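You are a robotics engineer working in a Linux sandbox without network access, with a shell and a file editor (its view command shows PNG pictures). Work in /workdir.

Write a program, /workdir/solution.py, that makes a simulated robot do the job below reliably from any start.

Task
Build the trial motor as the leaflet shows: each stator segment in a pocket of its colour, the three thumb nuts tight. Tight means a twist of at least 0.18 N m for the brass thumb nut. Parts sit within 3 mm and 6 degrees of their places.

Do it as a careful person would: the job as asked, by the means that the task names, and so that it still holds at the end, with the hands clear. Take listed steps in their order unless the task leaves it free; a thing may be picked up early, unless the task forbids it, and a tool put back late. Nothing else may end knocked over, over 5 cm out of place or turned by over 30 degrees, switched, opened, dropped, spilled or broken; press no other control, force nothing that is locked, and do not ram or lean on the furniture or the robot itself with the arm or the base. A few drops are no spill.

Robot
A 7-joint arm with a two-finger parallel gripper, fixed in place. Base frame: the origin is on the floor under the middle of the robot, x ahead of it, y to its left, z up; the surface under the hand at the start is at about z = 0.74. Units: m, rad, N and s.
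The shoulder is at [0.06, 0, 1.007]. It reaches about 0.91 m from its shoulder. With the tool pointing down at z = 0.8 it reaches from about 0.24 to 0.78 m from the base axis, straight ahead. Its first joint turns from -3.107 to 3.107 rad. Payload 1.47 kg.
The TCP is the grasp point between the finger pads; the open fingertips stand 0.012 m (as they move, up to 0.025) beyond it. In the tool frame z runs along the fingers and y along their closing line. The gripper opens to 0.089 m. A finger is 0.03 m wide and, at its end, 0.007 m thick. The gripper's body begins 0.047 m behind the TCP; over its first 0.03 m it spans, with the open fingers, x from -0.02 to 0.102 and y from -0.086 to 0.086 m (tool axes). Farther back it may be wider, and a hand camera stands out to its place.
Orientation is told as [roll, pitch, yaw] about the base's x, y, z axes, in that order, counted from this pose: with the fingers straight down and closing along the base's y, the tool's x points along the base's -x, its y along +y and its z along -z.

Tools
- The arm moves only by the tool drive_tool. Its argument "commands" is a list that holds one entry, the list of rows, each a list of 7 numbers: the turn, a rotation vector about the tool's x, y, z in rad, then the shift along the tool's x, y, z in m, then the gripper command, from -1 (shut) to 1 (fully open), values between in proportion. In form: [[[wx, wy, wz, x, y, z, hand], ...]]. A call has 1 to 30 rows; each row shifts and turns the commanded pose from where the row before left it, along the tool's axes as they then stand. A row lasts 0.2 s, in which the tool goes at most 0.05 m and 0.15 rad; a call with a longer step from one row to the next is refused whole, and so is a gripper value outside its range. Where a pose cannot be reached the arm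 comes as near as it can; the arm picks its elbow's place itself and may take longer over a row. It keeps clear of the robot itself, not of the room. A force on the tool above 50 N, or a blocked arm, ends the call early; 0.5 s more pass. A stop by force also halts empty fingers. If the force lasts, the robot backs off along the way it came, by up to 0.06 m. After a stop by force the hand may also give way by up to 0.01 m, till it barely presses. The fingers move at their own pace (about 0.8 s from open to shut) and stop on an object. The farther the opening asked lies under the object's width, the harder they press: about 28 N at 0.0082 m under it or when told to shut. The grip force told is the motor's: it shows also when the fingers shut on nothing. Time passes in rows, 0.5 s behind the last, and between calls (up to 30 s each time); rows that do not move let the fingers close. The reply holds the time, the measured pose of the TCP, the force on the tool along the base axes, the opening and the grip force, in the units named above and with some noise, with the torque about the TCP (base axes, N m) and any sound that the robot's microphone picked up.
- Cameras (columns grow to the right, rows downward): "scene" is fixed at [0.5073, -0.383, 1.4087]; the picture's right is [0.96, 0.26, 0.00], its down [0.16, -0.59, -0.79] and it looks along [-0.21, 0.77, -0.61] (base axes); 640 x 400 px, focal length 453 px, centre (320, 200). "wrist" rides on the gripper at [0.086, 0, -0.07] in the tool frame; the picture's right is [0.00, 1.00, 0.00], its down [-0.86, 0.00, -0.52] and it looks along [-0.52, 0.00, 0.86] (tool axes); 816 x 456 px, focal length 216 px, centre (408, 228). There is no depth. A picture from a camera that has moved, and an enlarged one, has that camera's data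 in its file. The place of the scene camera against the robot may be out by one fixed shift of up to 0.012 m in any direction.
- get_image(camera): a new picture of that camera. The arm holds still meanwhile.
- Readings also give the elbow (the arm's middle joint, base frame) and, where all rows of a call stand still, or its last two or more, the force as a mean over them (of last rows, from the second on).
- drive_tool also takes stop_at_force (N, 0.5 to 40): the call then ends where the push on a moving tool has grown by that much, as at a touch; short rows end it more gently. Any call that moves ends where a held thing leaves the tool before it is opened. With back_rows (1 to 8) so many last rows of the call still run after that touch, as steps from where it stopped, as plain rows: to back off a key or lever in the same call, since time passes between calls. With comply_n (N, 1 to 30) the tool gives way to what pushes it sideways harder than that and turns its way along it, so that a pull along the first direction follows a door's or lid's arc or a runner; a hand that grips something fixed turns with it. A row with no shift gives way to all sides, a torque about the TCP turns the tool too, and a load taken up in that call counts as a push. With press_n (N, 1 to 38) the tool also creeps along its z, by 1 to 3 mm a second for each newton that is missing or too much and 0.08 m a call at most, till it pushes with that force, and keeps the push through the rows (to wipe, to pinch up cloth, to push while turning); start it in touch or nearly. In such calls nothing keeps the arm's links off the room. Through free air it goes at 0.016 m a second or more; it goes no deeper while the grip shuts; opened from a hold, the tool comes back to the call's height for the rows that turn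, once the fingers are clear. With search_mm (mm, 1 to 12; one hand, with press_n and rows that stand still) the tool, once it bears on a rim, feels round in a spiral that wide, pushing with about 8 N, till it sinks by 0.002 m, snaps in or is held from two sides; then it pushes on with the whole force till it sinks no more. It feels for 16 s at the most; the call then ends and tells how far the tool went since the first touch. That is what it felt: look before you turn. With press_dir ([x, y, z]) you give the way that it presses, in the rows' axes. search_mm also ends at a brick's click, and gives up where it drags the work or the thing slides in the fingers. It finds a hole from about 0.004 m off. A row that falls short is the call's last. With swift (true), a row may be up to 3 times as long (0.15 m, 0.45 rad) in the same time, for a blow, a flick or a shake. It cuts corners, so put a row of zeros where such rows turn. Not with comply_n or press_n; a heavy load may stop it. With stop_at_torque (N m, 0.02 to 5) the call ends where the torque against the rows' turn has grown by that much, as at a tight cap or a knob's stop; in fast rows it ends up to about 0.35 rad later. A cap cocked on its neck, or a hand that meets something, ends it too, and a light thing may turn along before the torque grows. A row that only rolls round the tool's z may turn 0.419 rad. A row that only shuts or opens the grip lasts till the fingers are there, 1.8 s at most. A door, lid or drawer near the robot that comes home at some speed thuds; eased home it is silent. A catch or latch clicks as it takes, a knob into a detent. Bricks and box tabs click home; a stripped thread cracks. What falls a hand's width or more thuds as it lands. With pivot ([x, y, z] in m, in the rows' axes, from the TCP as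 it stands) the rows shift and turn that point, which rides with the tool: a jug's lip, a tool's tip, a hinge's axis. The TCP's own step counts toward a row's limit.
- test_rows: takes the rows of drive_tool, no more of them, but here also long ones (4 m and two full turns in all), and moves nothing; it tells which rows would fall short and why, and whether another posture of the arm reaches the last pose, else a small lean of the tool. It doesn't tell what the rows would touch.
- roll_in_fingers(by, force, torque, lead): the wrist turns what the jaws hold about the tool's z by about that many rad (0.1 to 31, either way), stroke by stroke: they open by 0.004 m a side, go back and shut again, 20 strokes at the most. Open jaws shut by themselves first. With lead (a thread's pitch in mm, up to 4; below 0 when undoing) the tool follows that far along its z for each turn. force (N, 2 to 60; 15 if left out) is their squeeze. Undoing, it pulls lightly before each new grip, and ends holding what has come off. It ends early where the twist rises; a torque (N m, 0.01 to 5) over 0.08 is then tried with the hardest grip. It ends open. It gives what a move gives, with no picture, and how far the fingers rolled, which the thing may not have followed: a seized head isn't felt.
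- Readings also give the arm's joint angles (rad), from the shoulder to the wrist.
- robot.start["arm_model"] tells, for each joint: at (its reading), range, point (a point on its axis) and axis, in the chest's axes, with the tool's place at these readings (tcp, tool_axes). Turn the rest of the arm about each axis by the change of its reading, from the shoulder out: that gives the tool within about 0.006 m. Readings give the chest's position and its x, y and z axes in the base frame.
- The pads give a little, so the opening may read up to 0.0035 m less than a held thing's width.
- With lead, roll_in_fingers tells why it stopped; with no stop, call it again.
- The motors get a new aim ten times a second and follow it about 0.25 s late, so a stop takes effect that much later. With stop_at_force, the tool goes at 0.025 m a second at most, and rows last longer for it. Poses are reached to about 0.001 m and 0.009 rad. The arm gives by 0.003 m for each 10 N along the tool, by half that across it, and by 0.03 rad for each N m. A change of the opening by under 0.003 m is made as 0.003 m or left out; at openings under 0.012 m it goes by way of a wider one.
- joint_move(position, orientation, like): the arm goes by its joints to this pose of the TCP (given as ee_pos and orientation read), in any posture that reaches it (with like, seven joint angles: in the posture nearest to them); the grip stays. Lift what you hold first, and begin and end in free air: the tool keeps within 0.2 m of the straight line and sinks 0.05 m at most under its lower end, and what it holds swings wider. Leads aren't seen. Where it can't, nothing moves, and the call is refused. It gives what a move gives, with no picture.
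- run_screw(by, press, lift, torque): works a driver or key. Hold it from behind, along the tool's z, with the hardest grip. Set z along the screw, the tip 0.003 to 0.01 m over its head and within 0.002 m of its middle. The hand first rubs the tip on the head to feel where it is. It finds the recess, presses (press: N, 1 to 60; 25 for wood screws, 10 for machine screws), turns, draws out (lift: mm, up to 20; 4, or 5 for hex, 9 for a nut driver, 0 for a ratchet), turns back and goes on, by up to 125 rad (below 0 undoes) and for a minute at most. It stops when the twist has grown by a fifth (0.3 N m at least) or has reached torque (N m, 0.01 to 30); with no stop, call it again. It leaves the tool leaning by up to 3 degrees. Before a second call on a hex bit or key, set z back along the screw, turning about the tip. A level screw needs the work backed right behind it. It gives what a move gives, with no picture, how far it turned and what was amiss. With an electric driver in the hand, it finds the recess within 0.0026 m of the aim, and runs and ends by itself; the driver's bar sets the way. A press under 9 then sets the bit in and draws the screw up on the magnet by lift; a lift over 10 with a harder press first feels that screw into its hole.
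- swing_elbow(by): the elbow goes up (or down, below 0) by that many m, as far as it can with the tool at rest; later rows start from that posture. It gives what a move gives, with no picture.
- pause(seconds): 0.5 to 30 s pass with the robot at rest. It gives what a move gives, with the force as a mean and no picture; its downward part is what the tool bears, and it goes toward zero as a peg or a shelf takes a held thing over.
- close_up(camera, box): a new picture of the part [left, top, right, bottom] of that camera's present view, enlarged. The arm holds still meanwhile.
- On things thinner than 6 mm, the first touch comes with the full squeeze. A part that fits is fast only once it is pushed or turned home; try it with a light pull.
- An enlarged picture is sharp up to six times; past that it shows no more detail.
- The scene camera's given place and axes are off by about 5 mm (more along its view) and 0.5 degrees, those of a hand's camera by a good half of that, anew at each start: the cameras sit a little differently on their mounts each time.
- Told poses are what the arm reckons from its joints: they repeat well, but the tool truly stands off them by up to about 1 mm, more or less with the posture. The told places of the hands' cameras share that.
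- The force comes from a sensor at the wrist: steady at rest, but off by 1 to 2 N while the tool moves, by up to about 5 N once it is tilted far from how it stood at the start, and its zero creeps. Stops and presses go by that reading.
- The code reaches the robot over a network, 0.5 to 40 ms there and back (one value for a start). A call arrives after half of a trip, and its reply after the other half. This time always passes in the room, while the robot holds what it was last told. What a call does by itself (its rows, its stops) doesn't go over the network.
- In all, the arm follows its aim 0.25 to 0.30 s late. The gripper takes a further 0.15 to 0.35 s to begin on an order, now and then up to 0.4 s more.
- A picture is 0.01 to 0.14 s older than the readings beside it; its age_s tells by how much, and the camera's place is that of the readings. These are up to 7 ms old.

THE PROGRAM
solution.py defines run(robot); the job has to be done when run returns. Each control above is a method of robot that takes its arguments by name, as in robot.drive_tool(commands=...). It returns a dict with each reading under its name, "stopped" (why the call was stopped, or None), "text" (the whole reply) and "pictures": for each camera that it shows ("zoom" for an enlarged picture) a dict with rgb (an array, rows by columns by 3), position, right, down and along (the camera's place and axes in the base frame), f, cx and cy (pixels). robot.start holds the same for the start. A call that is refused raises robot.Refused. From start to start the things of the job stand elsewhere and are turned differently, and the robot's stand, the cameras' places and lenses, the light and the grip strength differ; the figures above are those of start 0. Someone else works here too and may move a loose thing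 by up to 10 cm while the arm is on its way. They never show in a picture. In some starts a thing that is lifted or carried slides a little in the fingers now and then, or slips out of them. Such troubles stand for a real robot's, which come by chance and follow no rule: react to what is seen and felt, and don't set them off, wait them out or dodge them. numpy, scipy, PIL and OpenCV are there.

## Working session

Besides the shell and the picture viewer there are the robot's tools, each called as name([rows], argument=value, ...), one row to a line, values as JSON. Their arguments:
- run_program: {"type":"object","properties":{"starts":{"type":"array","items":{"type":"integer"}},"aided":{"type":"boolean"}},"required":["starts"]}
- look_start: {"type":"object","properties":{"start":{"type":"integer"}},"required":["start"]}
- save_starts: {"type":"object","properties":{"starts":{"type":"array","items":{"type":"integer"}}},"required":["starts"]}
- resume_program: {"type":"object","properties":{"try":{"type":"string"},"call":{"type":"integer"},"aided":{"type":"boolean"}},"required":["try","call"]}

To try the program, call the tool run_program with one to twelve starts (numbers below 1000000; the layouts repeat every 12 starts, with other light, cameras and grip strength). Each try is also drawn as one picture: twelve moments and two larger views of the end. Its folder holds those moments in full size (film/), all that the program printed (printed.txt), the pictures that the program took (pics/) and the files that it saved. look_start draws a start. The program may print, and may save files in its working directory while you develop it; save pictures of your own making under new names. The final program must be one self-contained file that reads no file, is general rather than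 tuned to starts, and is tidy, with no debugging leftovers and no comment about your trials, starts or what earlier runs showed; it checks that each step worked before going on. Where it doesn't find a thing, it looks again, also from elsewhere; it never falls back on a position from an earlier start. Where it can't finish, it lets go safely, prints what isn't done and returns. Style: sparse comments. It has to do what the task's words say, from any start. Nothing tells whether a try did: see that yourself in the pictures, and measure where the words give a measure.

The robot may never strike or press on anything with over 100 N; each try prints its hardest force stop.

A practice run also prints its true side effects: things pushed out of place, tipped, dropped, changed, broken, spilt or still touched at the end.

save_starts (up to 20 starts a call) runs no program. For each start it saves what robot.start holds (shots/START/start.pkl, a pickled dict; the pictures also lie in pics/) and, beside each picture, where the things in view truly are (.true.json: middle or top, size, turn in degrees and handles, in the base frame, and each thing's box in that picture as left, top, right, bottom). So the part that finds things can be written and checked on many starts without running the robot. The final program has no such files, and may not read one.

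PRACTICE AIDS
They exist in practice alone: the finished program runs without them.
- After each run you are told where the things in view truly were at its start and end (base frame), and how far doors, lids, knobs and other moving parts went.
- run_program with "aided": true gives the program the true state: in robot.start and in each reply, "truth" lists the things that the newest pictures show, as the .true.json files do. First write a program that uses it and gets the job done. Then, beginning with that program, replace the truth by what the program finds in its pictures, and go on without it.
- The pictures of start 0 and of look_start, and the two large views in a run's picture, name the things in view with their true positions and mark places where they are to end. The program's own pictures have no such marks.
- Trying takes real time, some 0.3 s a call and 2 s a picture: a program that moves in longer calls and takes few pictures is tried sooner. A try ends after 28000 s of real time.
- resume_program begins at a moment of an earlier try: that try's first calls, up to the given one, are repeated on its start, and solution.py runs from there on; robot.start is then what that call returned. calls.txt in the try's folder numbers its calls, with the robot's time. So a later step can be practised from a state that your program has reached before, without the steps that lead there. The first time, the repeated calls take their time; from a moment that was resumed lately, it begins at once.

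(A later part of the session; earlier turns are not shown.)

```bash
cd /workdir; cat src/d_kinds.py src/e_calib.py
```

```text
# ---------------------------------------------------------------- the hand and its grasps

OPEN = .089
HAND_DOWN = np.diag([1., -1., -1.])
LEANS = (.35, .6, .8, .96, 1.08)
ALL_ROUND = np.arange(24) * TAU / 24


def hand(yaw, lean=0.):
    """Tool axes with the camera's side along yaw and the fingers leaning that way."""
    return rot(yaw * UP) @ rot(-lean * EY) @ HAND_DOWN


def tip(width):
    """How far the fingertips stand beyond the TCP at this opening."""
    return np.sqrt(.055 ** 2 - (.03547 - (OPEN - width) / 2) ** 2) - .02974


def hand_boxes(width):
    """Boxes in the tool frame that hold the fingers (the first eight), the gripper, the camera and the wrist."""
    w, t = width / 2, tip(width)
    finger = np.array([[(-.015, w, t - .013), (.015, w + .007, t)], [(-.015, w, t - .032), (.015, w + .0135, t - .013)],
                       [(-.015, w, t - .052), (.015, w + .025, t - .032)], [(-.015, w, -.06), (.015, w + .043, t - .052)]])
    body = [[(-.02, -.052, -.08), (.02, .052, -.047)], [(-.042, -.055, -.26), (.042, .055, -.077)],
            [(.02, -.03, -.11), (.103, .03, -.05)], [(-.067, -.03, -.14), (-.02, .03, -.092)]]
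    return np.vstack([finger, np.sort(finger * [1, -1, 1], axis=1), body])


@dataclass
class Grasp:
    """The hand's pose on a part. It suits the motor, or rights a fallen part at one of some leans, or only moves it."""
    pose: Pose
    width: float
    cost: float = 0.
    suits: bool = False
    rights: tuple = ()
    inside: bool = False
    opening: float = OPEN
    doubt: float = 0.


def grasp_at(point, yaw, width, lean=0., edge=0., roll=0., **use):
    """The fingertips' line passes through point, edge off its middle."""
    R = rot(roll * heading(yaw)) @ hand(yaw, lean)
    return Grasp(Pose(point - R @ [-edge, 0, tip(width)], R), width, **use)


def pinch(middle, yaw, width, tips, low, cost=0., suits=False, roll=0.):
    """A straight grasp with the fingertips at height tips, and leaning ones with the pads' corners at height low."""
    out = [grasp_at(middle + tips * UP, yaw, width, roll=roll, cost=cost, suits=suits)]
    for lean in LEANS:
        edge = .012 * min(1., lean / .6)
        point = middle + (low + (.015 - edge) * np.sin(lean)) * UP
        out.append(grasp_at(point, yaw, width, lean, edge, roll, cost=cost + 2 * lean, suits=suits and low > .07))
    return out


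def round_grasps(width, tips, low):
    return [g for a in ALL_ROUND for g in pinch(np.zeros(3), a, width, tips, low, suits=True)]


def block_grasps(body, costs, tips, low):
    """Grasps across a block from several sides, given by their angles in degrees."""
    out = []
    for degrees, cost in costs.items():
        x, y = heading(np.radians([degrees, degrees + 90]))
        gripped = body[body[:, 2] > low]
        along, across = gripped @ x, gripped @ y
        touch = min((along[abs(across - e) < MM] for e in (across.min(), across.max())), key=np.ptp)
        middle = touch.mean() * x + (across.min() + across.max()) / 2 * y
        out += [g for s in (-1, 1) for g in pinch(middle, bearing_of(s * x), np.ptp(across), tips, low, cost)]
    return out


def segment_grasps():
    costs = {0: 0, 70: 1, 110: 1, 15: 2, 165: 2, 90: 3, 55: 3, 125: 3, 35: 4, 145: 4}
    return [grasp_at(.037 * UP, a, .03, suits=True) for a in (0, np.pi)] + block_grasps(SEGMENT_BODY, costs, .026, .022)


def ring_grasps():
    walls = [a for a in ALL_ROUND if abs(wrap(a, TAU / 3)) > .5]
    return ([grasp_at(.003 * UP, a, .039, suits=True, inside=True) for a in ALL_ROUND]
            + [g for a in walls for s in (-1, 1) for g in pinch(.0415 * heading(a), a + s * TAU / 4, .023, .003, .003, 1)])


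def righting(point, width, leans, tilt, edge=0., roll=0.):
    """Grasps from which the hand swings over to stand a lying part up, leaving it at most tilt to fall by itself."""
    return [grasp_at(np.array(point), 0., width, -lean, edge, roll,
                     rights=tuple(a for a in (1.05, .92, .8) if -.05 < TAU / 4 - lean - a < tilt)) for lean in leans]


# ---------------------------------------------------------------- the sorts of parts

@dataclass
class Looks:
    """What gives a part away in a picture: patches of a colour, their height and length, and the search round them."""
    masks: tuple
    face: float
    lengths: tuple
    span: float
    turns: tuple = (0,)
    good: float = .62
    blurred: bool = False


@dataclass(eq=False)
class Kind:
    """A sort of part as it stands; for a fallen one, rest is the pose of the standing one's frame."""
    name: str
    count: int
    outline: object
    body: np.ndarray
    looks: Looks
    grasps: list = ()
    rest: Pose = None

    def __post_init__(self):
        self.radius, self.height = norm(self.body[:, :2]).max(), self.body[:, 2].max()


KINDS = {k.name: k for k in [
    Kind('housing', 1, housing_outline, HOUSING_BODY, Looks(('pale',), .044, (.09, .2), .012, range(0, 40, 4), .5)),
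    Kind('ring', 1, ring_outline, RING_BODY, Looks(('copper',), .012, (.06, .11), .004, range(0, 120, 3), .5), ring_grasps()),
    Kind('shield', 1, shield_outline, SHIELD_BODY, Looks(('pale',), .016, (.07, .18), .008, range(0, 120, 3), .5),
         round_grasps(.044, .012, .01)),
    Kind('stand', 1, stand_outline, STAND_BODY, Looks(('pale',), .027, (.035, .08), .014, range(0, 90, 6))),
    Kind('rotor', 1, rotor_outline, ROTOR_BODY, Looks(('yellow',), .05, (.034, .07), .01, good=.55), round_grasps(.012, .085, .078)),
    *[Kind(c, 3, segment_outline(c), SEGMENT_BODY, Looks((c,), .044, (.024, .075), .018, range(0, 360, 10), .55), segment_grasps())
      for c in PAINT],
    Kind('bearing', 2, bearing_outline, drum(16, 0, 16), Looks(('pale', 'neutral'), .016, (.014, .045), .006),
         round_grasps(.032, .0095, .003)),
    Kind('nut', 3, nut_outline, drum(13.2, 0, 15.6), Looks(('yellow',), .015, (.02, .045), .008, good=.55),
         round_grasps(.026, .007, .004)),
    Kind('spacer', 3, spacer_outline, drum(7.5, 0, 16), Looks(('pale',), .012, (.011, .04), .006), round_grasps(.015, .008, .003))]}
LOOSE = [k for k in KINDS.values() if k.grasps]


def fallen(name, down, outline, looks, grasps, costs=None):
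    """The kind as it lies with a direction of its own down, in a frame whose x runs to its top end."""
    standing, down = KINDS[name], unit(np.array(down, float))
    x = EX if down[2] else UP
    R = np.array([x, np.cross(-down, x), -down])
    points = standing.body @ R.T
    rest = Pose(-(points.min(0) + np.ptp(points, axis=0) * FLAT / 2), R)
    body = rest(standing.body)
    low = .3 * body[:, 2].max()
    return Kind(name, standing.count, lambda eye: moved(outline(rest.inv()(eye)), rest), body, looks,
                grasps + block_grasps(body, costs or {}, low, .6 * low), rest)


def fallen_segments(colour):
    outline, looks = fallen_segment_outline(colour), Looks((colour,), .025, (.014, .07), .024, range(0, 360, 10), .55)
    costs = {90: 0, 0: 2, 60: 3, 120: 3, 30: 3, 150: 3}
    cases = [(-EY, righting([.002, 0, .02], .0374, (.35, .55, .7), .33)),
             (EY, righting([.012, 0, .0018], .0364, (.22,), .33, -.015)),
             (UP, righting([0, 0, .03], .03, (.3, .5), .5))]
    cases += [([.94 * s, -.342, 0], righting([.01, -.0022 * s, .0122], .03, (.25, .45), .33, -.015, .349 * s)) for s in (-1, 1)]
    return [fallen(colour, down, outline, looks, grasps, costs) for down, grasps in cases]


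def fallen_rotor():
    grasps = [grasp_at(np.array([.018, 0, .018]), 0., .012, -lean, suits=True) for lean in (.52, .6)]
    grasps += [g for a in (0, np.pi) for roll in (0, -.4, .4)
               for g in pinch(-.022 * EX + .008 * np.sin(roll) * heading(a + TAU / 4), a, .048, .016, .012, 3 * abs(roll), roll=roll)]
    return fallen('rotor', EX, fallen_rotor_outline, Looks(('neutral',), .024, (.06, .16), .024, range(0, 360, 5), .65, True), grasps)


FALLEN = {**{c: fallen_segments(c) for c in PAINT}, 'rotor': [fallen_rotor()],
          'spacer': [fallen('spacer', EX, turned_outline([(7.5, 0, 16)], 3.6, LIGHT, 1.3),
                            Looks(('pale',), .008, (.014, .04), .006, range(0, 360, 10)),
                            righting([-.003, 0, .0025], .015, (0.,), .55, .015), {0: 0, 90: 0})]}
ON_TABLE = (.004, .004, .0003, .001, .001, .2)


@dataclass(eq=False)
class Part:
    kind: Kind
    pose: Pose
    score: float = 1.
    slant: float = 0.

    @property
    def rank(self):
        return KINDS[self.kind.name].radius

    @property
    def points(self):
        return self.pose(self.kind.body)


def stray_part(name, top):
    """A part of unknown attitude, as a block under these points of its top."""
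    depth = min(KINDS[name].height, .03)
    pose = upright(top.mean(0) - depth * UP)
    rim = pose.inv()(top[ConvexHull(top[:, :2]).vertices])
    body = np.vstack([rim - h * UP for h in (0, depth / 2, depth)])
    widths = {a: np.ptp(rim @ heading(np.radians(a + 90))) for a in range(0, 180, 10)}
    grasps = [replace(g, doubt=.012) for sink, cost in ((.6, 0), (.4, 2), (.2, 5))
              for g in block_grasps(body, {a: cost + 150 * w for a, w in widths.items() if w < .07}, (1 - sink) * depth, (.9 - sink) * depth)]
    return Part(Kind(name, 1, None, body, replace(KINDS[name].looks, face=depth), grasps, ORIGIN), pose)


def match(view, kind, p, span):
    poses = [upright(p, a) for a in np.radians(kind.looks.turns)]
    rough, pose = view.search(kind.outline, poses, span, max(1.5 * MM, span / 8))
    if rough < .2:
        return Part(kind, pose, 0.)
    score, pose = refine([view], kind.outline, pose, ON_TABLE)
    if kind.looks.blurred:
        score = view.stands_out(kind.outline, pose)
    return Part(kind, pose, score, norm(unit(pose.p - view.eye)[:2]))


def detect(view, table, kinds, wanted):
    """Finds the parts of these kinds in one picture, at the places that are wanted."""
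    found = []
    for kind in kinds:
        looks, tried = kind.looks, []
        for mask in looks.masks:
            for middle, deepest, length in blobs(view, view.masks[mask], table + looks.face):
                p = (deepest if kind.name in ('housing', 'shield') else middle) * FLAT + table * UP
                if looks.lengths[0] < length < looks.lengths[1] and wanted(p) and all(norm(p - t) > looks.span / 2 for t in tried):
                    tried.append(p)
                    found.append(match(view, kind, p, looks.span))
    return [f for f in found if f.score > f.kind.looks.good]


def match_housing(view, p, turns, span):
    """Finds the housing in a picture whose camera is not yet calibrated."""
    poses = [upright(p + dz * UP, a) for a in turns for dz in (-.007, 0, .007)]
    pose = view.search(housing_outline, poses, span, .002)[1]
    return refine([view], housing_outline, pose, (.01, .01, .01, .02, .02, .1), (3, 2, 1.2, .7))


def calibrate(views, housing, doubt):
    """Fits the camera's mount and the housing's pose together to views from all round; doubt is that of its height."""
    found = []
    for view in views:
        score, pose = match_housing(view, housing.p, [housing.yaw], .02)
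        if score > .5:
            found.append((view, view.edges(housing_outline, pose, .7 * MM)))
    if len(found) < 4:
        raise Trouble('the housing is not seen well enough')

    def misses(x):
        pose, out = upright(housing.p + x[6:9], housing.yaw + x[9]), [.3 * x[:6] / .005, x[8:9] / doubt]
        for view, (P, uv, n, _) in found:
            view.remount(x[:6])
            out.append(((uv - view.project(pose(P))) * n).sum(1))
        return np.concatenate(out)

    x = least_squares(misses, np.zeros(10), x_scale=1e-3).x
    fit = least_squares(misses, x, x_scale=1e-3, loss='cauchy', f_scale=.4)
    misses(fit.x)
    return fit.x[:6], upright(housing.p + fit.x[6:9], housing.yaw + fit.x[9])


def find_leaflet(views, housing, facing):
    """Looks for the foot of the standing leaflet beyond the housing."""
    maps = [cv2.blur(m['pale'] - 1. * m['table'], (5, 5)).astype(np.float32) for m in (v.masks for v in views)]
    rows = LEAFLET_EDGE[::2]
    probes = np.vstack([rows[:, :3] + s * .014 * rows[:, 6:9] for s in (-1, 1)])
    sense = np.repeat([1, -1], len(rows))
    grid = np.stack(np.meshgrid(np.arange(.12, .5, .015), np.arange(-.4, .4, .02), [0.]), -1).reshape(-1, 3)
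    places = housing.p + grid @ rot(facing * UP).T
    best = (0., None)
    for yaw in facing - TAU / 4 + np.arange(-.75, .8, .075):
        P = places[:, None] + probes @ rot(yaw * UP).T
        seen = [v.shows(P) for v in views]
        votes = sum(v.colours(v.project(P), m)[..., 0] * s for v, m, s in zip(views, maps, seen))
        score = (votes / np.maximum(sum(seen), 1) * sense).mean(1)
        if score.max() > best[0]:
            best = (score.max(), upright(places[score.argmax()], yaw))
    if best[0] < .35:
        return None
    return refine(views, lambda eye: LEAFLET_EDGE, best[1], (.02, .02, 1e-5, .05, 1e-5, .1), (20, 10, 5, 3))[1]
```

```bash
cd /workdir; cat src/f_arm.py src/g_bench.py
```

```text
# ---------------------------------------------------------------- the arm

CAMERA_AXES = np.array([[0, 1, 0], [-.856, 0, -.517], [-.517, 0, .856]]).T
TWIST_LIMIT = 2.8
LINK_RADIUS = .055
BODY_ROOM = .19


def box_gap(points, boxes):
    """The least distance from the points to the boxes, below zero inside one."""
    near = points[((points > boxes.min((0, 1)) - .03) & (points < boxes.max((0, 1)) + .03)).all(1)]
    d = np.maximum(boxes[:, :1] - near, near - boxes[:, 1:])
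    return (norm(np.maximum(d, 0)) + np.minimum(d.max(-1), 0)).min(initial=.03)


def lowest(pose, boxes):
    return pose.p[2] + (boxes * pose.R[2]).min(1).sum(1).min()


def between(a, b, t):
    return Pose(a.p + t * (b.p - a.p), a.R @ rot(t * rotvec(a.R.T @ b.R)))


def apart(a, b):
    return norm(b.p - a.p), norm(rotvec(a.R.T @ b.R))


def straight(a, b, step=.03, turn=.12):
    distance, angle = apart(a, b)
    n = int(max(distance / step, angle / turn)) + 1
    return [between(a, b, (i + 1) / n) for i in range(n)]


class Arm:
    """Keeps track of the commanded pose and turns paths into rows."""

    def __init__(self, robot):
        model = robot.start['arm_model']
        joints = np.array(model['point']) + robot.start['chest position']
        along = np.array(model['tool_axes'][2])
        to_tcp = np.array(model['tcp']) - model['point'][5]
        self.robot, self.shoulder = robot, joints[1]
        self.span = norm(joints[3] - joints[1]) + norm(joints[5] - joints[3])
        self.length, self.crank = to_tcp @ along, norm(np.cross(to_tcp, along))
        self.lens = robot.start['pictures']['wrist']
        self.asked = OPEN
        self.read(robot.start)
        self.aim = self.pose

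    def read(self, reply):
        self.reply = reply
        self.pose = Pose(np.array(reply['ee_pos'], float),
                         Rotation.from_euler('xyz', reply['orientation']).as_matrix() @ DOWN)
        self.width, self.force = reply['gripper_width'], np.array(reply['wrist_force'], float)
        return reply.get('stopped')

    def azimuth(self, p):
        return bearing_of(p - self.shoulder)

    def around(self, azimuth, radius, height):
        return self.shoulder * FLAT + radius * heading(azimuth) + height * UP

    def polar(self, pose):
        """Azimuth, radius, height, lean (two) and the wrist's twist of a pose."""
        az = self.azimuth(pose.p)
        R = rot(-az * UP) @ pose.R
        axis = np.cross(-UP, R[:, 2])
        lean = unit(axis) * np.arctan2(norm(axis), -R[2, 2])
        return np.array([az, norm((pose.p - self.shoulder)[:2]), pose.p[2], *lean[:2],
                         -bearing_of(rot(-lean) @ R[:, 0])])

    def unpolar(self, c):
        return Pose(self.around(*c[:3]), rot(c[0] * UP) @ rot([c[3], c[4], 0]) @ hand(-c[5]))

    def wrist(self, pose):
        z, out = pose.R[:, 2], heading(self.azimuth(pose.p))
        return pose.p - self.length * z - self.crank * unit(out - (out @ z) * z)

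    def links(self, pose):
        """Middles of balls that hold the wrist and the forearm."""
        wrist = self.wrist(pose)
        side, back = heading(self.azimuth(wrist) + TAU / 4), unit(self.shoulder - wrist)
        return wrist + np.array([.03 * side, -.03 * side, .06 * back, .12 * back, .18 * back])

    def spare(self, pose):
        return self.span - norm(self.wrist(pose) - self.shoulder)

    def leeway(self, pose):
        """How much nearer to the robot's body the wrist may come."""
        return (self.wrist(pose) - self.shoulder) @ heading(self.azimuth(pose.p)) - BODY_ROOM

    def reaches(self, pose):
        az, *_, twist = self.polar(pose)
        return self.spare(pose) > .006 and self.leeway(pose) > 0 and abs(twist) + pose.tilt < TWIST_LIMIT and abs(az) < 1.95

    def drawn_in(self, pose):
        """The pose, nearer to the base if it is out of reach."""
        while self.spare(pose) < .005 and norm((pose.p - self.shoulder)[:2]) > .3:
            pose = pose + -.003 * heading(self.azimuth(pose.p))
        return pose

    def swing(self, a, b, step=.04, turn=.13):
        """A path round the base that keeps the wrist within its range and starts and ends softly."""
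        a, b = self.polar(a), self.polar(b)
        d = b - a
        n = max(norm([d[0] * max(a[1], b[1]), d[1]]) / step, (abs(d[0] - d[5]) + norm(d[3:5])) / turn)
        steps = np.ones(int(n) + 1) if n < 2 else np.r_[.5, np.ones(int(n)), .5]
        return [self.unpolar(a + t * d) for t in np.cumsum(np.r_[0, steps]) / steps.sum()]

    def follow(self, path, **options):
        """Drives through the poses and tells why it stopped early, if it did."""
        grip = float(np.clip(2 * self.asked / OPEN - 1, -1, 1))
        for i in range(0, len(path), 30):
            piece = path[i:i + 30]
            steps = [a.inv() @ b for a, b in zip([self.aim] + piece, piece)]
            rows = [[*map(float, rotvec(s.R)), *map(float, s.p), grip] for s in steps]
            stopped = self.read(self.robot.drive_tool(commands=[rows], **options))
            distance, angle = apart(self.pose, piece[-1])
            if not stopped and norm(self.force) < 8 and (distance > .012 or angle > .08) and 'press_n' not in options:
                stopped = 'the arm fell short'
            self.aim = self.pose if stopped or 'press_n' in options else piece[-1]
            if stopped:
                return stopped

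    def move(self, goal, step=.03, **options):
        return self.follow(straight(self.aim, goal, step), **options)

    def resync(self):
        """In free air the commanded pose is the measured one, up to rounding."""
        distance, angle = apart(self.aim, self.pose)
        if distance > .001 or angle > .007:
            self.aim = self.pose

    def settle(self, goal):
        for _ in range(4):
            if abs(goal.p - self.pose.p).max() < .00062 and abs(rotvec(goal.R @ self.pose.R.T)).max() < .007:
                break
            self.aim = self.pose
            stopped = self.follow(straight(self.aim, goal) + [goal])
            if stopped:
                return stopped
        self.aim = goal

    def awry(self):
        """Whether the elbow or the wrist has wandered out of the arm's plane."""
        q = np.abs(self.reply['joint angles'])
        return q[4] > 1.9 or self.pose.tilt < .2 and max(q[2], q[4]) > .5

    def straighten(self):
        """Goes by the joints to a plain posture, with the fingers down at the present height."""
        az, radius, height, _, _, twist = self.polar(self.pose)
        twist = np.clip(twist, -2, 2)
        goal = Pose(self.around(az, np.clip(radius, .4, .52), height), hand(az - twist))
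        self.read(self.robot.joint_move(position=goal.p.tolist(), like=[float(a) for a in (az, 0, 0, 1.4, 0, 1.4, twist)],
                                        orientation=Rotation.from_matrix(goal.R @ DOWN).as_euler('xyz').tolist()))
        self.aim = self.pose

    def grip(self, width):
        self.asked = min(max(width, 0.), OPEN)
        return self.follow([self.aim])

    def picture(self, point, zoom):
        x, y, z = (self.pose.inv()(point) - CAMERA_AT) @ CAMERA_AXES
        half = np.array([self.lens['cx'], self.lens['cy']])
        middle = np.clip(half + self.lens['f'] * np.array([x, y]) / max(z, .01), half / zoom, 2 * half - half / zoom)
        box = [int(round(v)) for v in (*(middle - half / zoom), *(middle + half / zoom))]
        return self.robot.close_up(camera='wrist', box=box)['pictures']['zoom']


# ---------------------------------------------------------------- the bench

SURVEY_BOX = [190, 16, 626, 260]
TABLE_COLOUR = np.array([75, 135, 95])
PLATE_HALF, PLATE_TOP, RIM_TOP = .09, .01, .044


@dataclass
class Load:
    """A part in the hand, with its pose in the tool frame."""
    kind: Kind
    held: Pose
    grasp: Grasp


class Bench:
    """Knows what stands where on the table, and moves the hand clear of it."""

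    def __init__(self, robot):
        self.robot, self.arm = robot, Arm(robot)
        self.mount, self.gain, self.table = np.zeros(6), 1., TABLE_GUESS
        self.housing = self.plate = self.studs = self.leaflet = self.load = self.lost = self.before = None
        self.loose, self.stands, self.built, self.known_top, self.may_lie = [], [], [], [], set()

    def obstacles(self, without=None):
        clouds = [p.points for p in self.loose + self.stands + self.built if p is not without]
        if self.studs:
            clouds += [self.studs(HOUSING_BODY), self.plate(PLATE_BODY)]
        if self.leaflet:
            clouds.append(self.leaflet(LEAFLET_BODY))
        return np.vstack(clouds + [np.zeros((1, 3))])

    def gap(self, pose, width, points):
        """The room between the arm's end and the points."""
        points = points[norm(points - pose.p) < .5]
        links = cdist(self.arm.links(pose), points).min(initial=1.) - LINK_RADIUS
        return min(box_gap(pose.inv()(points), hand_boxes(width)), links)

    def passes(self, pose, points, floor):
        width = max(self.arm.width, self.arm.asked)
        if lowest(pose, hand_boxes(width)) < self.table + floor:
            return False
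        if self.load:
            at, body = pose @ self.load.held, self.load.kind.body
            box = np.array([[body.min(0), body.max(0)]])
            if lowest(at, box) < self.table + floor or box_gap(at.inv()(points), box) < .014:
                return False
        return self.gap(pose, width, points) > .014

    def drive(self, path, **options):
        """Follows a path on which nothing should be met."""
        self.expect_free(self.arm.follow(path, **options))

    def expect_free(self, stopped):
        self.check_hold(stopped)
        if stopped:
            raise Trouble(f'the arm was stopped: {stopped}')

    def check_hold(self, stopped=None):
        load, arm = self.load, self.arm
        if load and ('left the tool' in (stopped or '') or not load.grasp.inside and arm.width < load.grasp.width / 3):
            self.load, self.lost = None, arm.pose.p
            raise Trouble(f'the {load.kind.name} has left the fingers')

    def travel(self, goal, floor=.06):
        """Goes up, round and down to the goal, no higher than the things on the way ask."""
        arm, points = self.arm, self.obstacles()
        arm.resync()
        way, need = arm.swing(arm.aim, goal), []
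        for pose in way:
            while pose.p[2] < self.table + .42 and not self.passes(arm.drawn_in(pose), points, floor):
                pose = pose + .008 * UP
            need.append(pose.p[2])
        need = maximum_filter1d(need, 3)
        level = np.minimum(np.maximum.accumulate(need), np.maximum.accumulate(need[::-1])[::-1])
        way = [arm.drawn_in(pose + (z - pose.p[2]) * UP) for pose, z in zip(way, level)]
        path = straight(arm.aim, way[0]) + way[:1]
        for a, b in zip(way, way[1:]):
            path += straight(a, b, .048, .145)
        self.drive(path + way[-1:] + straight(way[-1], goal) + [goal])

    def rise(self, height):
        """Lifts the empty hand straight up."""
        arm = self.arm
        arm.resync()
        goal = arm.drawn_in(arm.aim + height * UP)
        for _ in range(3):
            stopped = arm.follow(straight(arm.aim, goal, .02) + [goal])
            if 'left the tool' not in (stopped or ''):
                return self.expect_free(stopped)

    def rise_to(self, height):
        if self.arm.pose.p[2] < self.table + height - .005:
            self.rise(self.table + height - self.arm.pose.p[2])

    def unwind(self):
        if self.arm.awry():
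            try:
                self.rise_to(.29)
            except Trouble:
                if self.arm.pose.p[2] < self.table + .2:
                    raise
            self.arm.straighten()

    def settle(self, goal):
        self.expect_free(self.arm.settle(goal))

    def view(self, point, zoom):
        return self.screened(View(self.arm.picture(point, zoom), self.mount, self.gain))

    def screened(self, view):
        width = self.load.grasp.width if self.load and self.load.grasp.inside else self.arm.width
        view.screens = [(self.arm.pose.inv(), lo - .0007, hi + .0007) for lo, hi in hand_boxes(width)[:8]]
        return view

    def overlook(self, p, side):
        """Takes a wide picture of a place from above."""
        arm = self.arm
        yaw = arm.azimuth(p) - side * TAU / 4
        self.travel(arm.drawn_in(Pose(p * FLAT + (self.table + .2) * UP - .05 * heading(yaw), hand(yaw))), .13)
        return self.view(p, 1.4)

    def sweep(self, radius, height, side=1.):
        """Takes pictures of the whole table in reach."""
        arm, views = self.arm, []
        self.unwind()
        azimuths = np.linspace(-.5, 1.75, 8) if side > 0 else np.linspace(-.4, 1.8, 8)
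        for az in azimuths[::1 if arm.azimuth(arm.pose.p) < .6 else -1]:
            self.travel(Pose(arm.around(az, radius, self.table + height), hand(az - side * TAU / 4)), .13)
            picture = self.robot.close_up(camera='wrist', box=SURVEY_BOX)['pictures']['zoom']
            views.append(self.screened(View(picture, self.mount, self.gain)))
        return views

    def explore(self):
        """Finds the housing, the leaflet and the parts, and calibrates the camera on the way."""
        arm = self.arm
        twist = arm.reply['joint angles'][6]
        start = Pose(arm.aim.p * FLAT + max(arm.aim.p[2], self.table + .3) * UP, rot(.15 * twist * UP) @ arm.aim.R)
        self.drive(straight(arm.aim, start))
        for radius, side in ((.56, 1), (.46, -1), (.62, -1)):
            views = self.sweep(radius, .31, side)
            self.balance(views)
            found = [p for v in views for p in self.housings(v)]
            if found:
                break
        else:
            raise Trouble('the housing is not found')
        self.housing = max(found, key=lambda p: p.score).pose
        self.leaflet = find_leaflet(views, self.housing, arm.azimuth(self.housing.p))
        self.measure_housing()
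        for view in views:
            view.remount(self.mount)
        self.leaflet = find_leaflet(views, self.housing, arm.azimuth(self.housing.p))
        self.take_stock(views)
        self.remember_fixture()

    def balance(self, views):
        greens = np.vstack([v.img[v.masks['table']][::20, :3] for v in views])
        change = TABLE_COLOUR / np.median(greens, 0) if len(greens) else np.ones(3)
        self.gain = self.gain * change
        for view in views:
            view.recolour(change)

    def housings(self, view):
        kind = KINDS['housing']
        for _, deepest, length in blobs(view, view.masks['pale'], self.table + RIM_TOP):
            if kind.looks.lengths[0] < length < kind.looks.lengths[1]:
                score, pose = match_housing(view, deepest * FLAT + self.table * UP, np.radians(kind.looks.turns), .016)
                if score > kind.looks.good:
                    yield Part(kind, upright(pose.p, pose.yaw), score)

    def measure_housing(self):
        arm, views = self.arm, []
        middle = self.housing.p + .04 * UP
        stations = [(-2.5, .04, 0, .2), (-1.15, .16, .35, .18), (0, .04, 0, .2), (1.15, -.02, -.35, .2), (2.5, .04, 0, .2)]
        for turn, back, lean, height in stations[::1 if arm.polar(arm.pose)[5] > 0 else -1]:
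            yaw = arm.azimuth(middle) + turn
            R = hand(yaw, -lean)
            self.travel(Pose(middle + height * UP + back * heading(yaw) - R @ CAMERA_AT, R), .125)
            views.append(self.view(middle, 1.7))
        self.mount, self.housing = calibrate(views, self.housing, .01)
        self.find_studs(views)
        self.table = self.housing.p[2]
        self.table = self.touch(self.studs(.06 * heading(TAU / 6) + RIM_TOP * UP), self.studs.yaw + TAU / 6) - RIM_TOP
        self.mount, self.housing = calibrate(views, upright(self.housing.p * FLAT + self.table * UP, self.housing.yaw), 1e-5)
        self.find_studs(views)
        self.pockets = [upright(self.housing(POCKET_RADIUS * heading(a)), self.housing.yaw + a - TAU / 4) for a in NINTHS]
        marks = self.housing(.0605 * heading(NINTHS) + RIM_TOP * UP)
        paint = np.median([v.colours(v.project(marks))[:, :3] for v in views], 0)
        self.colours = [max(PAINT, key=lambda c: rgb @ PAINT[c][:3]) for rgb in paint]
        if any(self.colours.count(c) != 3 for c in PAINT):
            raise Trouble('the colours of the pockets are not clear')

    def find_studs(self, views):
        def best(outline, yaws):
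            poses = [upright(self.housing.p, a) for a in yaws]
            return max(poses, key=lambda pose: sum(v.search(outline, [pose], 0, step)[0] for v in views))
        step = .5 * MM
        self.studs = best(stud_outline, self.housing.yaw + TAU / 18 + NINTHS[:3])
        step = 2 * MM
        self.plate = best(plate_outline, np.radians(np.arange(0, 90, 1.5)))

    def touch(self, point, radial):
        """Feels the height of a surface with the closed fingertips."""
        arm = self.arm
        yaw = arm.azimuth(point) + wrap(radial + TAU / 4 - arm.azimuth(point), np.pi)
        over = Pose(point + (tip(0) + .008) * UP, hand(yaw))
        arm.asked = 0.
        self.travel(over, .125)
        self.settle(over)
        if not arm.move(over + -.016 * UP, stop_at_force=4):
            raise Trouble('the housing is not felt')
        height = arm.pose.p[2] - tip(0)
        self.drive(straight(arm.aim, over + .07 * UP))
        return height

    def fixture_view(self, pose):
        self.arm.asked = OPEN
        self.travel(pose)
        self.settle(pose)
        return self.view(self.housing.p + .03 * UP, 1.6)

    def remember_fixture(self):
        """Keeps a picture of the motor from above, against which a part that falls on it will show."""
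        R = hand(self.arm.azimuth(self.housing.p) - np.copysign(1.2, self.arm.polar(self.arm.pose)[5]), .2)
        pose = Pose(self.housing.p + .3 * UP - R @ CAMERA_AT, R)
        self.before = (pose, self.fixture_view(pose))

    def find_stray(self, name):
        pose, before = self.before
        now = self.fixture_view(pose)
        pixels = novelty(before, now, self.table + .04, lambda P: abs(self.plate.inv()(P)[..., :2]).max(-1) < PLATE_HALF + .025)
        if len(pixels) * now.pixel(self.housing.p) ** 2 < (.009) ** 2:
            return None
        other = self.fixture_view(pose + .06 * pose.R[:, 1])
        z = level_of(pixels[::1 + len(pixels) // 600], now, other, self.table + np.arange(.01, .15, .002))
        return stray_part(name, now.at_height(pixels, z))

    def on_fixture(self, p):
        if abs(self.plate.inv()(p)[:2]).max() < PLATE_HALF:
            return True
        if self.leaflet:
            x, y, _ = self.leaflet.inv()(p)
            return abs(x) < LEAFLET_WIDTH / 2 + .005 and y > -.005
        return False

    def may_stand(self, p):
        return .24 < norm((p - self.arm.shoulder)[:2]) < .97 and not self.on_fixture(p)

    def missing(self, name, parts=()):
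        return KINDS[name].count - sum(p.kind.name == name for p in [*self.built, *parts])

    def lying_parts(self, view, standing, wanted):
        sure = [p for p in standing if p.score > .78]
        kinds = [k for name in self.may_lie if self.missing(name) for k in FALLEN.get(name, ())]
        return detect(view, self.table, kinds, lambda p: wanted(p) and all(norm(p - s.pose.p) > s.rank for s in sure))

    def take_stock(self, views):
        """Makes the list of loose parts anew from pictures of the whole table."""
        def best(found):
            kept = []
            for part in sorted(found, key=lambda p: (-p.rank, p.slant / 3 - p.score)):
                if self.missing(part.kind.name, kept) and not any(overlap(part, other) for other in kept):
                    kept.append(part)
            return kept
        found = [p for v in views for p in detect(v, self.table, [KINDS['stand']] + LOOSE, self.may_stand)]
        standing = best(found)
        self.may_lie |= {k.name for k in LOOSE if self.missing(k.name, standing)}
        kept = best(found + [p for v in views for p in self.lying_parts(v, standing, self.may_stand)])
        self.stands = [p for p in kept if not p.kind.grasps] or self.stands
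        self.loose = [p for p in kept if p.kind.grasps]
        self.known_top += [p.pose.p for p in kept if p.score > .75 and not p.kind.rest]

    def notice(self, view, near, within):
        """Brings the list of loose parts up to date round a place, and gives those that the picture shows."""
        def wanted(p):
            return norm((p - near)[:2]) < within and self.may_stand(p)
        for part in self.loose[:]:
            top = part.points[part.kind.body[:, 2] > part.kind.looks.face - .006]
            shown = view.shows(top)
            bare = view.colours(view.project(top), view.masks['table'].astype(np.float32))[shown]
            if shown.mean() > .6 and wanted(part.pose.p) and bare.mean() > .85:
                self.loose.remove(part)
        found, seen = detect(view, self.table, [k for k in LOOSE if self.missing(k.name)], wanted), []
        for part in sorted(found + self.lying_parts(view, found, wanted), key=lambda p: (-p.rank, -p.score)):
            clash = [other for other in self.loose + self.stands if overlap(part, other)]
            if not any(other in seen or other.rank > part.rank + MM for other in clash):
                self.loose = [other for other in self.loose if other not in clash] + [part]
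                seen.append(part)
        return seen


def overlap(a, b):
    """Whether two finds claim the same room."""
    if norm((a.pose.p - b.pose.p)[:2]) > a.kind.radius + b.kind.radius:
        return False
    small, large = sorted((a, b), key=lambda p: p.kind.radius)
    if a.kind.name != b.kind.name and small.score > .85 and norm(a.pose.p - b.pose.p) > .03:
        return False
    return norm((large.points - small.pose.p)[:, :2]).min() < max(.004, .6 * min(small.kind.radius, .02))
```

```bash
cd /workdir; cat src/h_handling.py src/z_job.py
```

```text
# ---------------------------------------------------------------- taking and putting down

def cramped(gap):
    return 1500 * max(0., .006 - gap) + 30 * (gap < .0005)


class Handling(Bench):
    """Plans grasps, takes parts up and puts them down."""

    def __init__(self, robot):
        super().__init__(robot)
        self.tried, self.bad_spots, self.searches = [], [], 0

    def strain(self, pose):
        """The cost of turning the wrist to a pose and of holding it there."""
        twist = self.arm.polar(pose)[5]
        return (.2 * abs(twist - self.arm.polar(self.arm.pose)[5]) + 3 * max(0., abs(twist) + pose.tilt - 2.3)
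                + 2 * pose.tilt * abs(twist) + 30 * max(0., .05 - self.arm.leeway(pose)))

    def plan_grasp(self, part, seats):
        """Gives the cheapest grasp on a part, with its cost."""
        arm, kind, options = self.arm, part.kind, []
        for grasp in kind.grasps:
            pose = part.pose @ grasp.pose
            if arm.reaches(pose) and arm.reaches(pose + .03 * UP):
                on_part = (kind.rest or ORIGIN).inv() @ grasp.pose
                suits = grasp.suits and any(arm.reaches(seat @ on_part) for seat in seats)
                detour = 0 if suits else 3 if grasp.rights or not kind.rest else 8
                failures = sum(d < .01 and a < .2 for d, a in (apart(pose, t) for t in self.tried))
                options.append((grasp.cost + detour + 2 * failures + self.strain(pose), replace(grasp, suits=suits), pose))
        points, best = self.obstacles(part), (np.inf, None)
        for cost, grasp, pose in sorted(options, key=lambda o: o[0]):
            for extra, play in ((0, .016), (1, .008)):
                if cost + extra < best[0]:
                    opening = min(OPEN, grasp.width + grasp.doubt / 2 + (-.011 if grasp.inside else play))
                    total = cost + extra + cramped(min(self.gap(pose + h * UP, opening, points) for h in (0, .025)))
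                    if total < best[0]:
                        best = (total, replace(grasp, opening=opening))
        return best

    def over(self, part, grasp, room):
        """The pose above a grasp at which the fingers are that far over the part's top."""
        goal = part.pose @ grasp.pose
        return goal + (part.points[:, 2].max() - lowest(goal, hand_boxes(grasp.width)[:1]) + room) * UP

    def approach(self, name, seats):
        """Goes over a part of this name, and looks till it is seen where the hand is."""
        part = None
        for _ in range(8):
            self.unwind()
            choice = [part] if part else [p for p in self.loose if p.kind.name == name]
            if not choice:
                self.look_for(name)
                continue
            (_, grasp), chosen = min(((self.plan_grasp(p, seats), p) for p in choice), key=lambda o: o[0][0])
            if grasp is None:
                self.loose, part = [p for p in self.loose if p not in choice], None
                continue
            hover, place = self.arm.drawn_in(self.over(chosen, grasp, .045)), chosen.pose.p
            distance, angle = apart(self.arm.pose, hover)
            if part and distance < .012 and angle < .4:
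                return part, grasp
            self.arm.asked = grasp.opening
            self.travel(hover)
            seen = self.notice(self.view(place + chosen.kind.looks.face * UP, 1.8), place, .13)
            self.loose = [p for p in self.loose if p is not chosen]
            seen = [p for p in seen if p.kind.name == name]
            part = next((p for p in seen if norm(p.pose.p - place) < .012), None)
            if not seen:
                self.look_round(name, place)
        raise Trouble(f'the {name} is not found in reach')

    def look_round(self, name, place):
        """Looks for a part, standing or fallen, near a place and then on the motor, and takes it off that."""
        self.may_lie.add(name)
        self.arm.asked = OPEN
        for side in (1, -1) if self.arm.polar(self.arm.pose)[5] > 0 else (-1, 1):
            self.notice(self.overlook(place, side), place, .3)
            if self.missing(name, self.loose) < 1:
                return
        stray = self.find_stray(name)
        grasp = stray and self.plan_grasp(stray, [])[1]
        if grasp:
            self.lost, self.arm.asked = place, grasp.opening
            self.travel(self.over(stray, grasp, .03))
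            self.take(stray, grasp)
            self.lost = None
            self.put_down()

    def look_for(self, name):
        """Looks over the whole table, from another side each time."""
        self.searches += 1
        self.may_lie.add(name)
        self.arm.asked = OPEN
        radius, height, side = ((.6, .27, -1), (.45, .27, 1), (.62, .31, 1), (.4, .31, -1))[self.searches % 4]
        self.take_stock(self.sweep(radius, height, side))

    def take(self, part, grasp):
        arm, kind = self.arm, part.kind
        goal, over = part.pose @ grasp.pose, self.over(part, grasp, .008)
        self.tried.append(goal)
        arm.asked = grasp.opening
        self.drive(straight(arm.aim, over) + [over])
        self.settle(over)
        if arm.move(goal, stop_at_force=5) and arm.pose.p[2] > goal.p[2] + .002 + grasp.doubt:
            raise Trouble(f'the fingers met something on the way to the {kind.name}')
        arm.grip(grasp.width + .016 if grasp.inside else 0.)
        if not grasp.inside and not max(.005, grasp.width - .006 - 2 * grasp.doubt) < arm.width < grasp.width + .004 + .001 * grasp.cost:
            arm.grip(grasp.opening)
            raise Trouble(f'the {kind.name} is not between the fingers')
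        planned, actual = grasp.pose.inv(), arm.pose.inv() @ part.pose
        between_tips = grasp.pose([0, 0, tip(grasp.width)])
        R = rot(rotvec(actual.R @ planned.R.T) * EY) @ planned.R
        self.load = Load(kind, Pose(actual(between_tips) * (1 - EY) - R @ between_tips, R), grasp)
        if kind.rest and (grasp.suits or grasp.rights):
            self.load = Load(KINDS[kind.name], self.load.held @ kind.rest, grasp)
        self.loose = [p for p in self.loose if p is not part]
        self.tried.pop()
        self.drive(straight(arm.aim, arm.drawn_in(over), .012))

    def fetch(self, name, seats):
        """Takes a part in a grasp that suits its seat, first putting it where that is possible."""
        for _ in range(6):
            part, grasp = self.approach(name, seats)
            self.take(part, grasp)
            if grasp.suits:
                return
            self.put_down()
        raise Trouble(f'no good hold on the {name} is found')

    def attitudes(self, azimuth):
        """The hand's orientations in which the held part can be put down, with their costs."""
        load = self.load
        if load.grasp.rights:
            return [(hand(azimuth + t, lean), 2 * (max(load.grasp.rights) - lean))
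                    for lean in load.grasp.rights for t in (0, -.4, .4, -.8, .8)]
        if load.kind.rest:
            yaws = azimuth + ALL_ROUND[::2]
        else:
            twists = (0., -.4, .4) if load.held.tilt > .2 else (-TAU / 4, TAU / 4)
            yaws = azimuth - np.array(twists) - load.held.inv().yaw
        return [(rot(a * UP) @ load.held.R.T, 0.) for a in yaws]

    def free_place(self):
        """A pose for the held part on a bare spot of the table, from where it is easy to take."""
        arm, load, points = self.arm, self.load, self.obstacles()
        hull = ConvexHull(np.array(self.known_top + list(self.plate(PLATE_BODY)))[:, :2]).equations
        spots = np.array([arm.around(az, r, self.table) for az in np.arange(-.6, 1.8, .05) for r in np.arange(.36, .69, .025)])
        outside = (spots[:, :2] @ hull[:, :2].T + hull[:, 2]).max(1)
        room = cKDTree(points[:, :2]).query(spots[:, :2])[0] - min(load.kind.radius, .055)
        costs = 3 * norm(spots - arm.pose.p) + 60 * np.maximum(0, .045 - room) + 40 * np.maximum(0, outside + .03)
        costs += sum(10 * (norm(spots - spot) < .07) for spot in self.bad_spots)
        onward = [g for g in load.kind.grasps if load.kind.rest and (g.suits or g.rights)]
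        best = (np.inf, None)
        for i in np.argsort(costs)[:80]:
            for R, cost in self.attitudes(arm.azimuth(spots[i])) if costs[i] < best[0] else ():
                body = load.kind.body @ (R @ load.held.R).T
                place = Pose(spots[i] - body.min(0) - np.ptp(body, axis=0) * FLAT / 2, R @ load.held.R)
                pose = place @ load.held.inv()
                cost += costs[i] + self.strain(pose)
                if cost < best[0] and arm.reaches(pose):
                    cost += cramped(self.gap(pose, load.grasp.width + .02, points) - .004)
                    cost += cramped(cKDTree(place(load.kind.body)).query(points, distance_upper_bound=.03)[0].min() - .01)
                    if onward and cost < best[0]:
                        cost += min([8] + [self.strain(place @ g.pose) + cramped(self.gap(place @ g.pose, g.width + .016, points) - .004)
                                           for g in onward if arm.reaches(place @ g.pose)])
                    best = min(best, (cost, place), key=lambda o: o[0])
        if best[1] is None:
            raise Trouble('there is no room to put the part down')
        return best[1]

    def put_down(self):
        arm, load = self.arm, self.load
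        place = self.free_place()
        goal, spot = place @ load.held.inv(), place.p * FLAT + self.table * UP
        self.bad_spots.append(spot)
        self.travel(goal + (.02 + load.grasp.doubt) * UP)
        self.settle(goal + (.02 + load.grasp.doubt) * UP)
        touched = arm.move(goal + -(.012 + load.grasp.doubt) * UP, stop_at_force=4)
        self.check_hold(touched)
        if not touched:
            raise Trouble('the table is not felt')
        self.bad_spots.pop()
        self.loose.append(Part(load.kind, upright(spot, place.yaw)))
        self.let_go(load.grasp.width + (-.011 if load.grasp.inside else .02), load.kind.height + .01)

    def let_go(self, opening, height):
        self.load = None
        self.arm.grip(opening)
        self.rise(height)

    def measure_load(self):
        """Sees how the part lies in the fingers now, and tells whether it has slid there."""
        arm, load = self.arm, self.load
        outline, believed = load.kind.outline, arm.pose @ load.held
        view = self.view(believed([0, 0, load.kind.looks.face]), 1.7 if load.kind.radius > .05 else 2.5)
        slack = (.003, .002, .003, .02, .08, .04) if load.grasp.inside else (.002, .0006, .0003, .003, .004, .02)
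        score, pose = refine([view], outline, believed, slack, (2.5, 2, 1.2, .7, .7), arm.pose.R)
        slid = False
        if score < .75:
            pads = Pose(np.array([0, 0, tip(arm.width) - .004]), np.eye(3))
            poses = [arm.pose @ pads @ Pose(z * UP, rot(a * EY)) @ pads.inv() @ load.held
                     for z in np.arange(-.003, .01, .003) for a in np.arange(-.3, .31, .1)]
            rough = view.search(outline, poses, .006, .0015)[1]
            loose = refine([view], outline, rough, (.003, .002, .003, .02, .08, .04), (2, 1.2, .7, .7), arm.pose.R)
            if loose[0] > max(score + .15, .55):
                (score, pose), slid = loose, True
        if score > .4:
            load.held = arm.pose.inv() @ pose
        return slid


# ---------------------------------------------------------------- the job

NUT_TORQUE = .28
NUDGES = np.array([[0, 0, 0], [0, 0, 0], [1, 0, 0], [-.5, .87, 0], [-.5, -.87, 0]]) * MM


@dataclass
class Fit:
    """How a part goes in. The heights are those of its foot over the table."""
    kind: str
    home: float         # where it rests
    entry: float        # where it may first touch
    caught: float       # below this it has found its seat
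    release: float      # the opening that lets it go
    pusher: float       # the opening for pressing on it
    top: float          # the face that is pressed on, over its foot
    drop: float = 0.    # how far it slides home by itself
    force: float = 8.
    press_fit: bool = False


LEAFLET_STEPS = [
    Fit('bearing', .022, .044, .0292, .04, 0., .016, press_fit=True),
    *[Fit(colour, .03, .074, .046, .038, 0., .044, drop=.009) for colour in ('red', 'yellow', 'blue') for _ in range(3)],
    Fit('rotor', .02, .074, .03, .034, 0., .118, drop=.0005),
    Fit('ring', .074, .1085, .09, .028, .07, .011, force=10.),
    *[Fit('spacer', .078, .1085, .097, .025, .01, .016, force=6.)] * 3,
    Fit('shield', .094, .138, .101, .056, .033, .018),
    Fit('bearing', .104, .138, .135, .042, .015, .016, press_fit=True),
    *[Fit('nut', .1, .1085, .1072, .04, .04, .016, force=4.)] * 3]


class Job(Handling):
    """Goes through the leaflet's steps."""

    def __init__(self, robot):
        super().__init__(robot)
        self.seat, self.regrasps = None, 0

    def seats(self, fit):
        """The poses that the part may end in."""
        if fit.kind in PAINT:
            poses = [p for p, c in zip(self.pockets, self.colours) if c == fit.kind]
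        elif fit.kind in ('ring', 'shield'):
            poses = [self.studs @ upright([0, 0, 0], a) for a in THIRDS]
        else:
            places = self.studs(STUD_RADIUS * heading(THIRDS)) if fit.kind in ('spacer', 'nut') else [self.housing.p]
            poses = [upright(p, a) for p in places for a in ALL_ROUND]
        poses = [pose + fit.home * UP for pose in poses]
        return [pose for pose in poses if all(p.kind.name != fit.kind or norm(pose.p - p.pose.p) > .01 for p in self.built)]

    def choose_seat(self, fit):
        on_part, points = self.load.held.inv(), self.obstacles()
        options = [(self.strain(s @ on_part) + cramped(self.gap(s @ on_part + fit.drop * UP, fit.release, points)), s)
                   for s in self.seats(fit) if self.arm.reaches(s @ on_part)]
        if not options:
            raise Trouble(f'the {fit.kind} is held the wrong way for its seat')
        return min(options, key=lambda o: o[0])[1]

    def foot(self):
        return (self.arm.pose @ self.load.held).p[2] - self.table

    def insert(self, fit, seat):
        """Lowers the held part into its seat till it is caught there."""
        arm, load = self.arm, self.load
        rise = (fit.entry - fit.home + .008) * UP
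        self.travel(seat @ load.held.inv() + rise + .008 * UP)
        for nudge in NUDGES:
            if self.measure_load() and self.regrasps < 2:
                self.regrasps += 1
                raise Trouble(f'the {fit.kind} has slid in the fingers')
            goal = seat @ load.held.inv() + nudge
            self.settle(goal + rise)
            self.check_hold(arm.move(goal + fit.drop * UP, stop_at_force=fit.force))
            if self.foot() < fit.caught:
                return
            self.drive(straight(arm.aim, goal + rise + .008 * UP, .015) + [goal + rise + .008 * UP])
        raise Trouble(f'the {fit.kind} does not go into its seat')

    def leave(self, fit, seat):
        """Takes the caught part as far as the hold on it allows, and lets go."""
        goal, self.load = seat @ self.load.held.inv(), None
        if fit.press_fit:
            self.push(goal.p + .0005 * UP, 30)
        elif fit.kind == 'nut':
            self.turn(seat)
        self.let_go(fit.release, .07)

    def push(self, goal, limit):
        """Pushes straight down till the TCP is at the goal or the force at its limit, and eases off."""
        arm = self.arm
        R, out = arm.pose.R, heading(arm.azimuth(goal))
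        for _ in range(30):
            step = min(.006, (limit - arm.force[2]) / 1700, arm.pose.p[2] - goal[2] + .001)
            if arm.pose.p[2] < goal[2] or arm.force[2] > limit - 1.2:
                break
            side = (.5 * (goal - arm.pose.p) + arm.force / 4000) * FLAT - .15 * step * out
            if arm.move(arm.aim + (side - step * UP)):
                break
        arm.follow(straight(arm.aim, Pose(goal * FLAT + arm.pose.p[2] * UP, R), .01))

    def come_over(self, fit, seat, tips):
        """Goes over a seated part, and gives the pose in which the fingertips are that high over its foot."""
        arm, points = self.arm, np.vstack([self.obstacles(), seat(KINDS[fit.kind].body)])
        poses = [Pose(seat.p + (tips + tip(fit.pusher)) * UP, hand(a)) for a in seat.yaw + ALL_ROUND]
        goal = min(filter(arm.reaches, poses), key=lambda p: self.strain(p) + cramped(self.gap(p + .003 * UP, fit.pusher, points)))
        over = goal + (fit.entry - fit.home + fit.top - tips + .005) * UP
        arm.grip(fit.pusher)
        self.travel(over)
        self.settle(over)
        return goal

    def press(self, fit, seat):
        """Presses on the part with the fingertips, and feels how high it then stands."""
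        arm = self.arm
        level = self.come_over(fit, seat, fit.top)
        down = level + -.004 * UP
        if arm.move(down, stop_at_force=4):
            self.push(down.p, 44 if fit.press_fit else 14)
            self.rise(.005)
            arm.move(down, stop_at_force=3)
        proud = arm.pose.p[2] - level.p[2]
        self.rise(.06)
        return proud

    def turn(self, seat):
        """Turns the nut between the fingers till it is tight, and tells how far they rolled."""
        arm, rolled = self.arm, 0.
        for _ in range(6):
            reply = self.robot.roll_in_fingers(by=13., force=15., torque=NUT_TORQUE, lead=1.)
            stopped = arm.read(reply) or ''
            arm.aim, arm.asked = arm.pose, arm.width
            rolled += reply['fingers rolled']
            if arm.width < .02:
                self.lost = seat.p
                raise Trouble('the nut is not between the fingers')
            if 'twist' in stopped:
                return rolled
            self.settle(Pose(seat.p + (.0075 + tip(.026)) * UP, hand(arm.pose.yaw)))
        raise Trouble('the nut does not get tight')

    def tighten(self, fit, seat):
        """Takes a nut that is on its stud, and turns it tight."""
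        goal = self.come_over(fit, seat, .006)
        if self.arm.move(goal, stop_at_force=5):
            raise Trouble('the fingers do not get round the nut')
        rolled = self.turn(seat)
        self.let_go(fit.release, .07)
        return rolled

    def inspect(self, fit, seat):
        """How high the picture shows the part over its seat; None if it does not show it there."""
        kind, arm = KINDS[fit.kind], self.arm
        if norm((arm.pose.p - seat.p)[:2]) > .02 or arm.pose.tilt > .2:
            self.travel(Pose(seat.p + (kind.height + .09) * UP, hand(arm.azimuth(seat.p))))
        view = self.view(seat([0, 0, kind.looks.face]), 1.7 if kind.radius > .05 else 2.5)
        score, pose = max((refine([view], kind.outline, seat + h * UP, (.0004, .0004, .003, .004, .004, .02))
                           for h in np.arange(0, fit.entry - fit.home + .004, .004)), key=lambda f: f[0])
        return pose.p[2] - seat.p[2] if score > .5 else None

    def secure(self, fit, seat):
        """Makes sure that the part sits right down in its seat."""
        for _ in range(4):
            proud = None if fit.press_fit else self.inspect(fit, seat)
            if proud is not None and abs(proud) < .002:
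                return
            if fit.kind == 'nut':
                if self.tighten(fit, seat) < 2 and proud is None:
                    return
                continue
            proud = self.press(fit, seat)
            if abs(proud) < .0015:
                return
            if proud < 0:
                break
        self.seat, self.lost = None, seat.p
        raise Trouble(f'the {fit.kind} does not sit right')

    def recover(self, fit):
        """Empties the hand after a step has gone wrong, and finds out where the part is."""
        if self.load:
            self.put_down()
            self.seat = None
        self.rise_to(.19)
        self.unwind()
        if self.lost is not None:
            if not self.seat or norm((self.lost - self.seat.p)[:2]) > .05 or self.inspect(fit, self.seat) is None:
                self.seat = None
                self.look_round(fit.kind, self.lost)
            self.lost = None

    def mount_part(self, fit):
        if not self.seat:
            self.fetch(fit.kind, self.seats(fit))
            self.seat = self.choose_seat(fit)
            self.insert(fit, self.seat)
            self.leave(fit, self.seat)
        self.secure(fit, self.seat)
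        self.remember_fixture()
        self.built.append(Part(KINDS[fit.kind], self.seat))
        self.seat, self.regrasps = None, 0

    def check_nuts(self, fit):
        """Goes round the nuts again till none of them turns."""
        for _ in range(3):
            if max(self.tighten(fit, p.pose) for p in self.built if p.kind.name == 'nut') < 2:
                return
        raise Trouble('the nuts do not stay tight')

    def persist(self, step, fit):
        for attempt in range(10):
            try:
                if attempt:
                    self.recover(fit)
                return step(fit)
            except (Trouble, self.robot.Refused) as trouble:
                print(f'Trying again, as {trouble}.')
        raise Trouble(f'the step with the {fit.kind} keeps failing')

    def build(self):
        self.explore()
        for fit in LEAFLET_STEPS[len(self.built):]:
            self.persist(self.mount_part, fit)
        self.persist(self.check_nuts, LEAFLET_STEPS[-1])

    def withdraw(self):
        """Leaves the hand empty and clear of everything."""
        for _ in range(4):
            try:
                if self.load:
                    self.put_down()
                return self.rise_to(.25)
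            except (Trouble, self.robot.Refused) as trouble:
                print(f'The hand is not clear yet, as {trouble}.')


def run(robot):
    job = Job(robot)
    try:
        job.build()
        print('The motor is built, and its nuts are tight.')
    except (Trouble, robot.Refused) as trouble:
        left = [fit.kind for fit in LEAFLET_STEPS[len(job.built):]] + ['the last check of the nuts']
        print(f'Stopped, as {trouble}. Not done: {", ".join(left)}.')
    job.withdraw()
```

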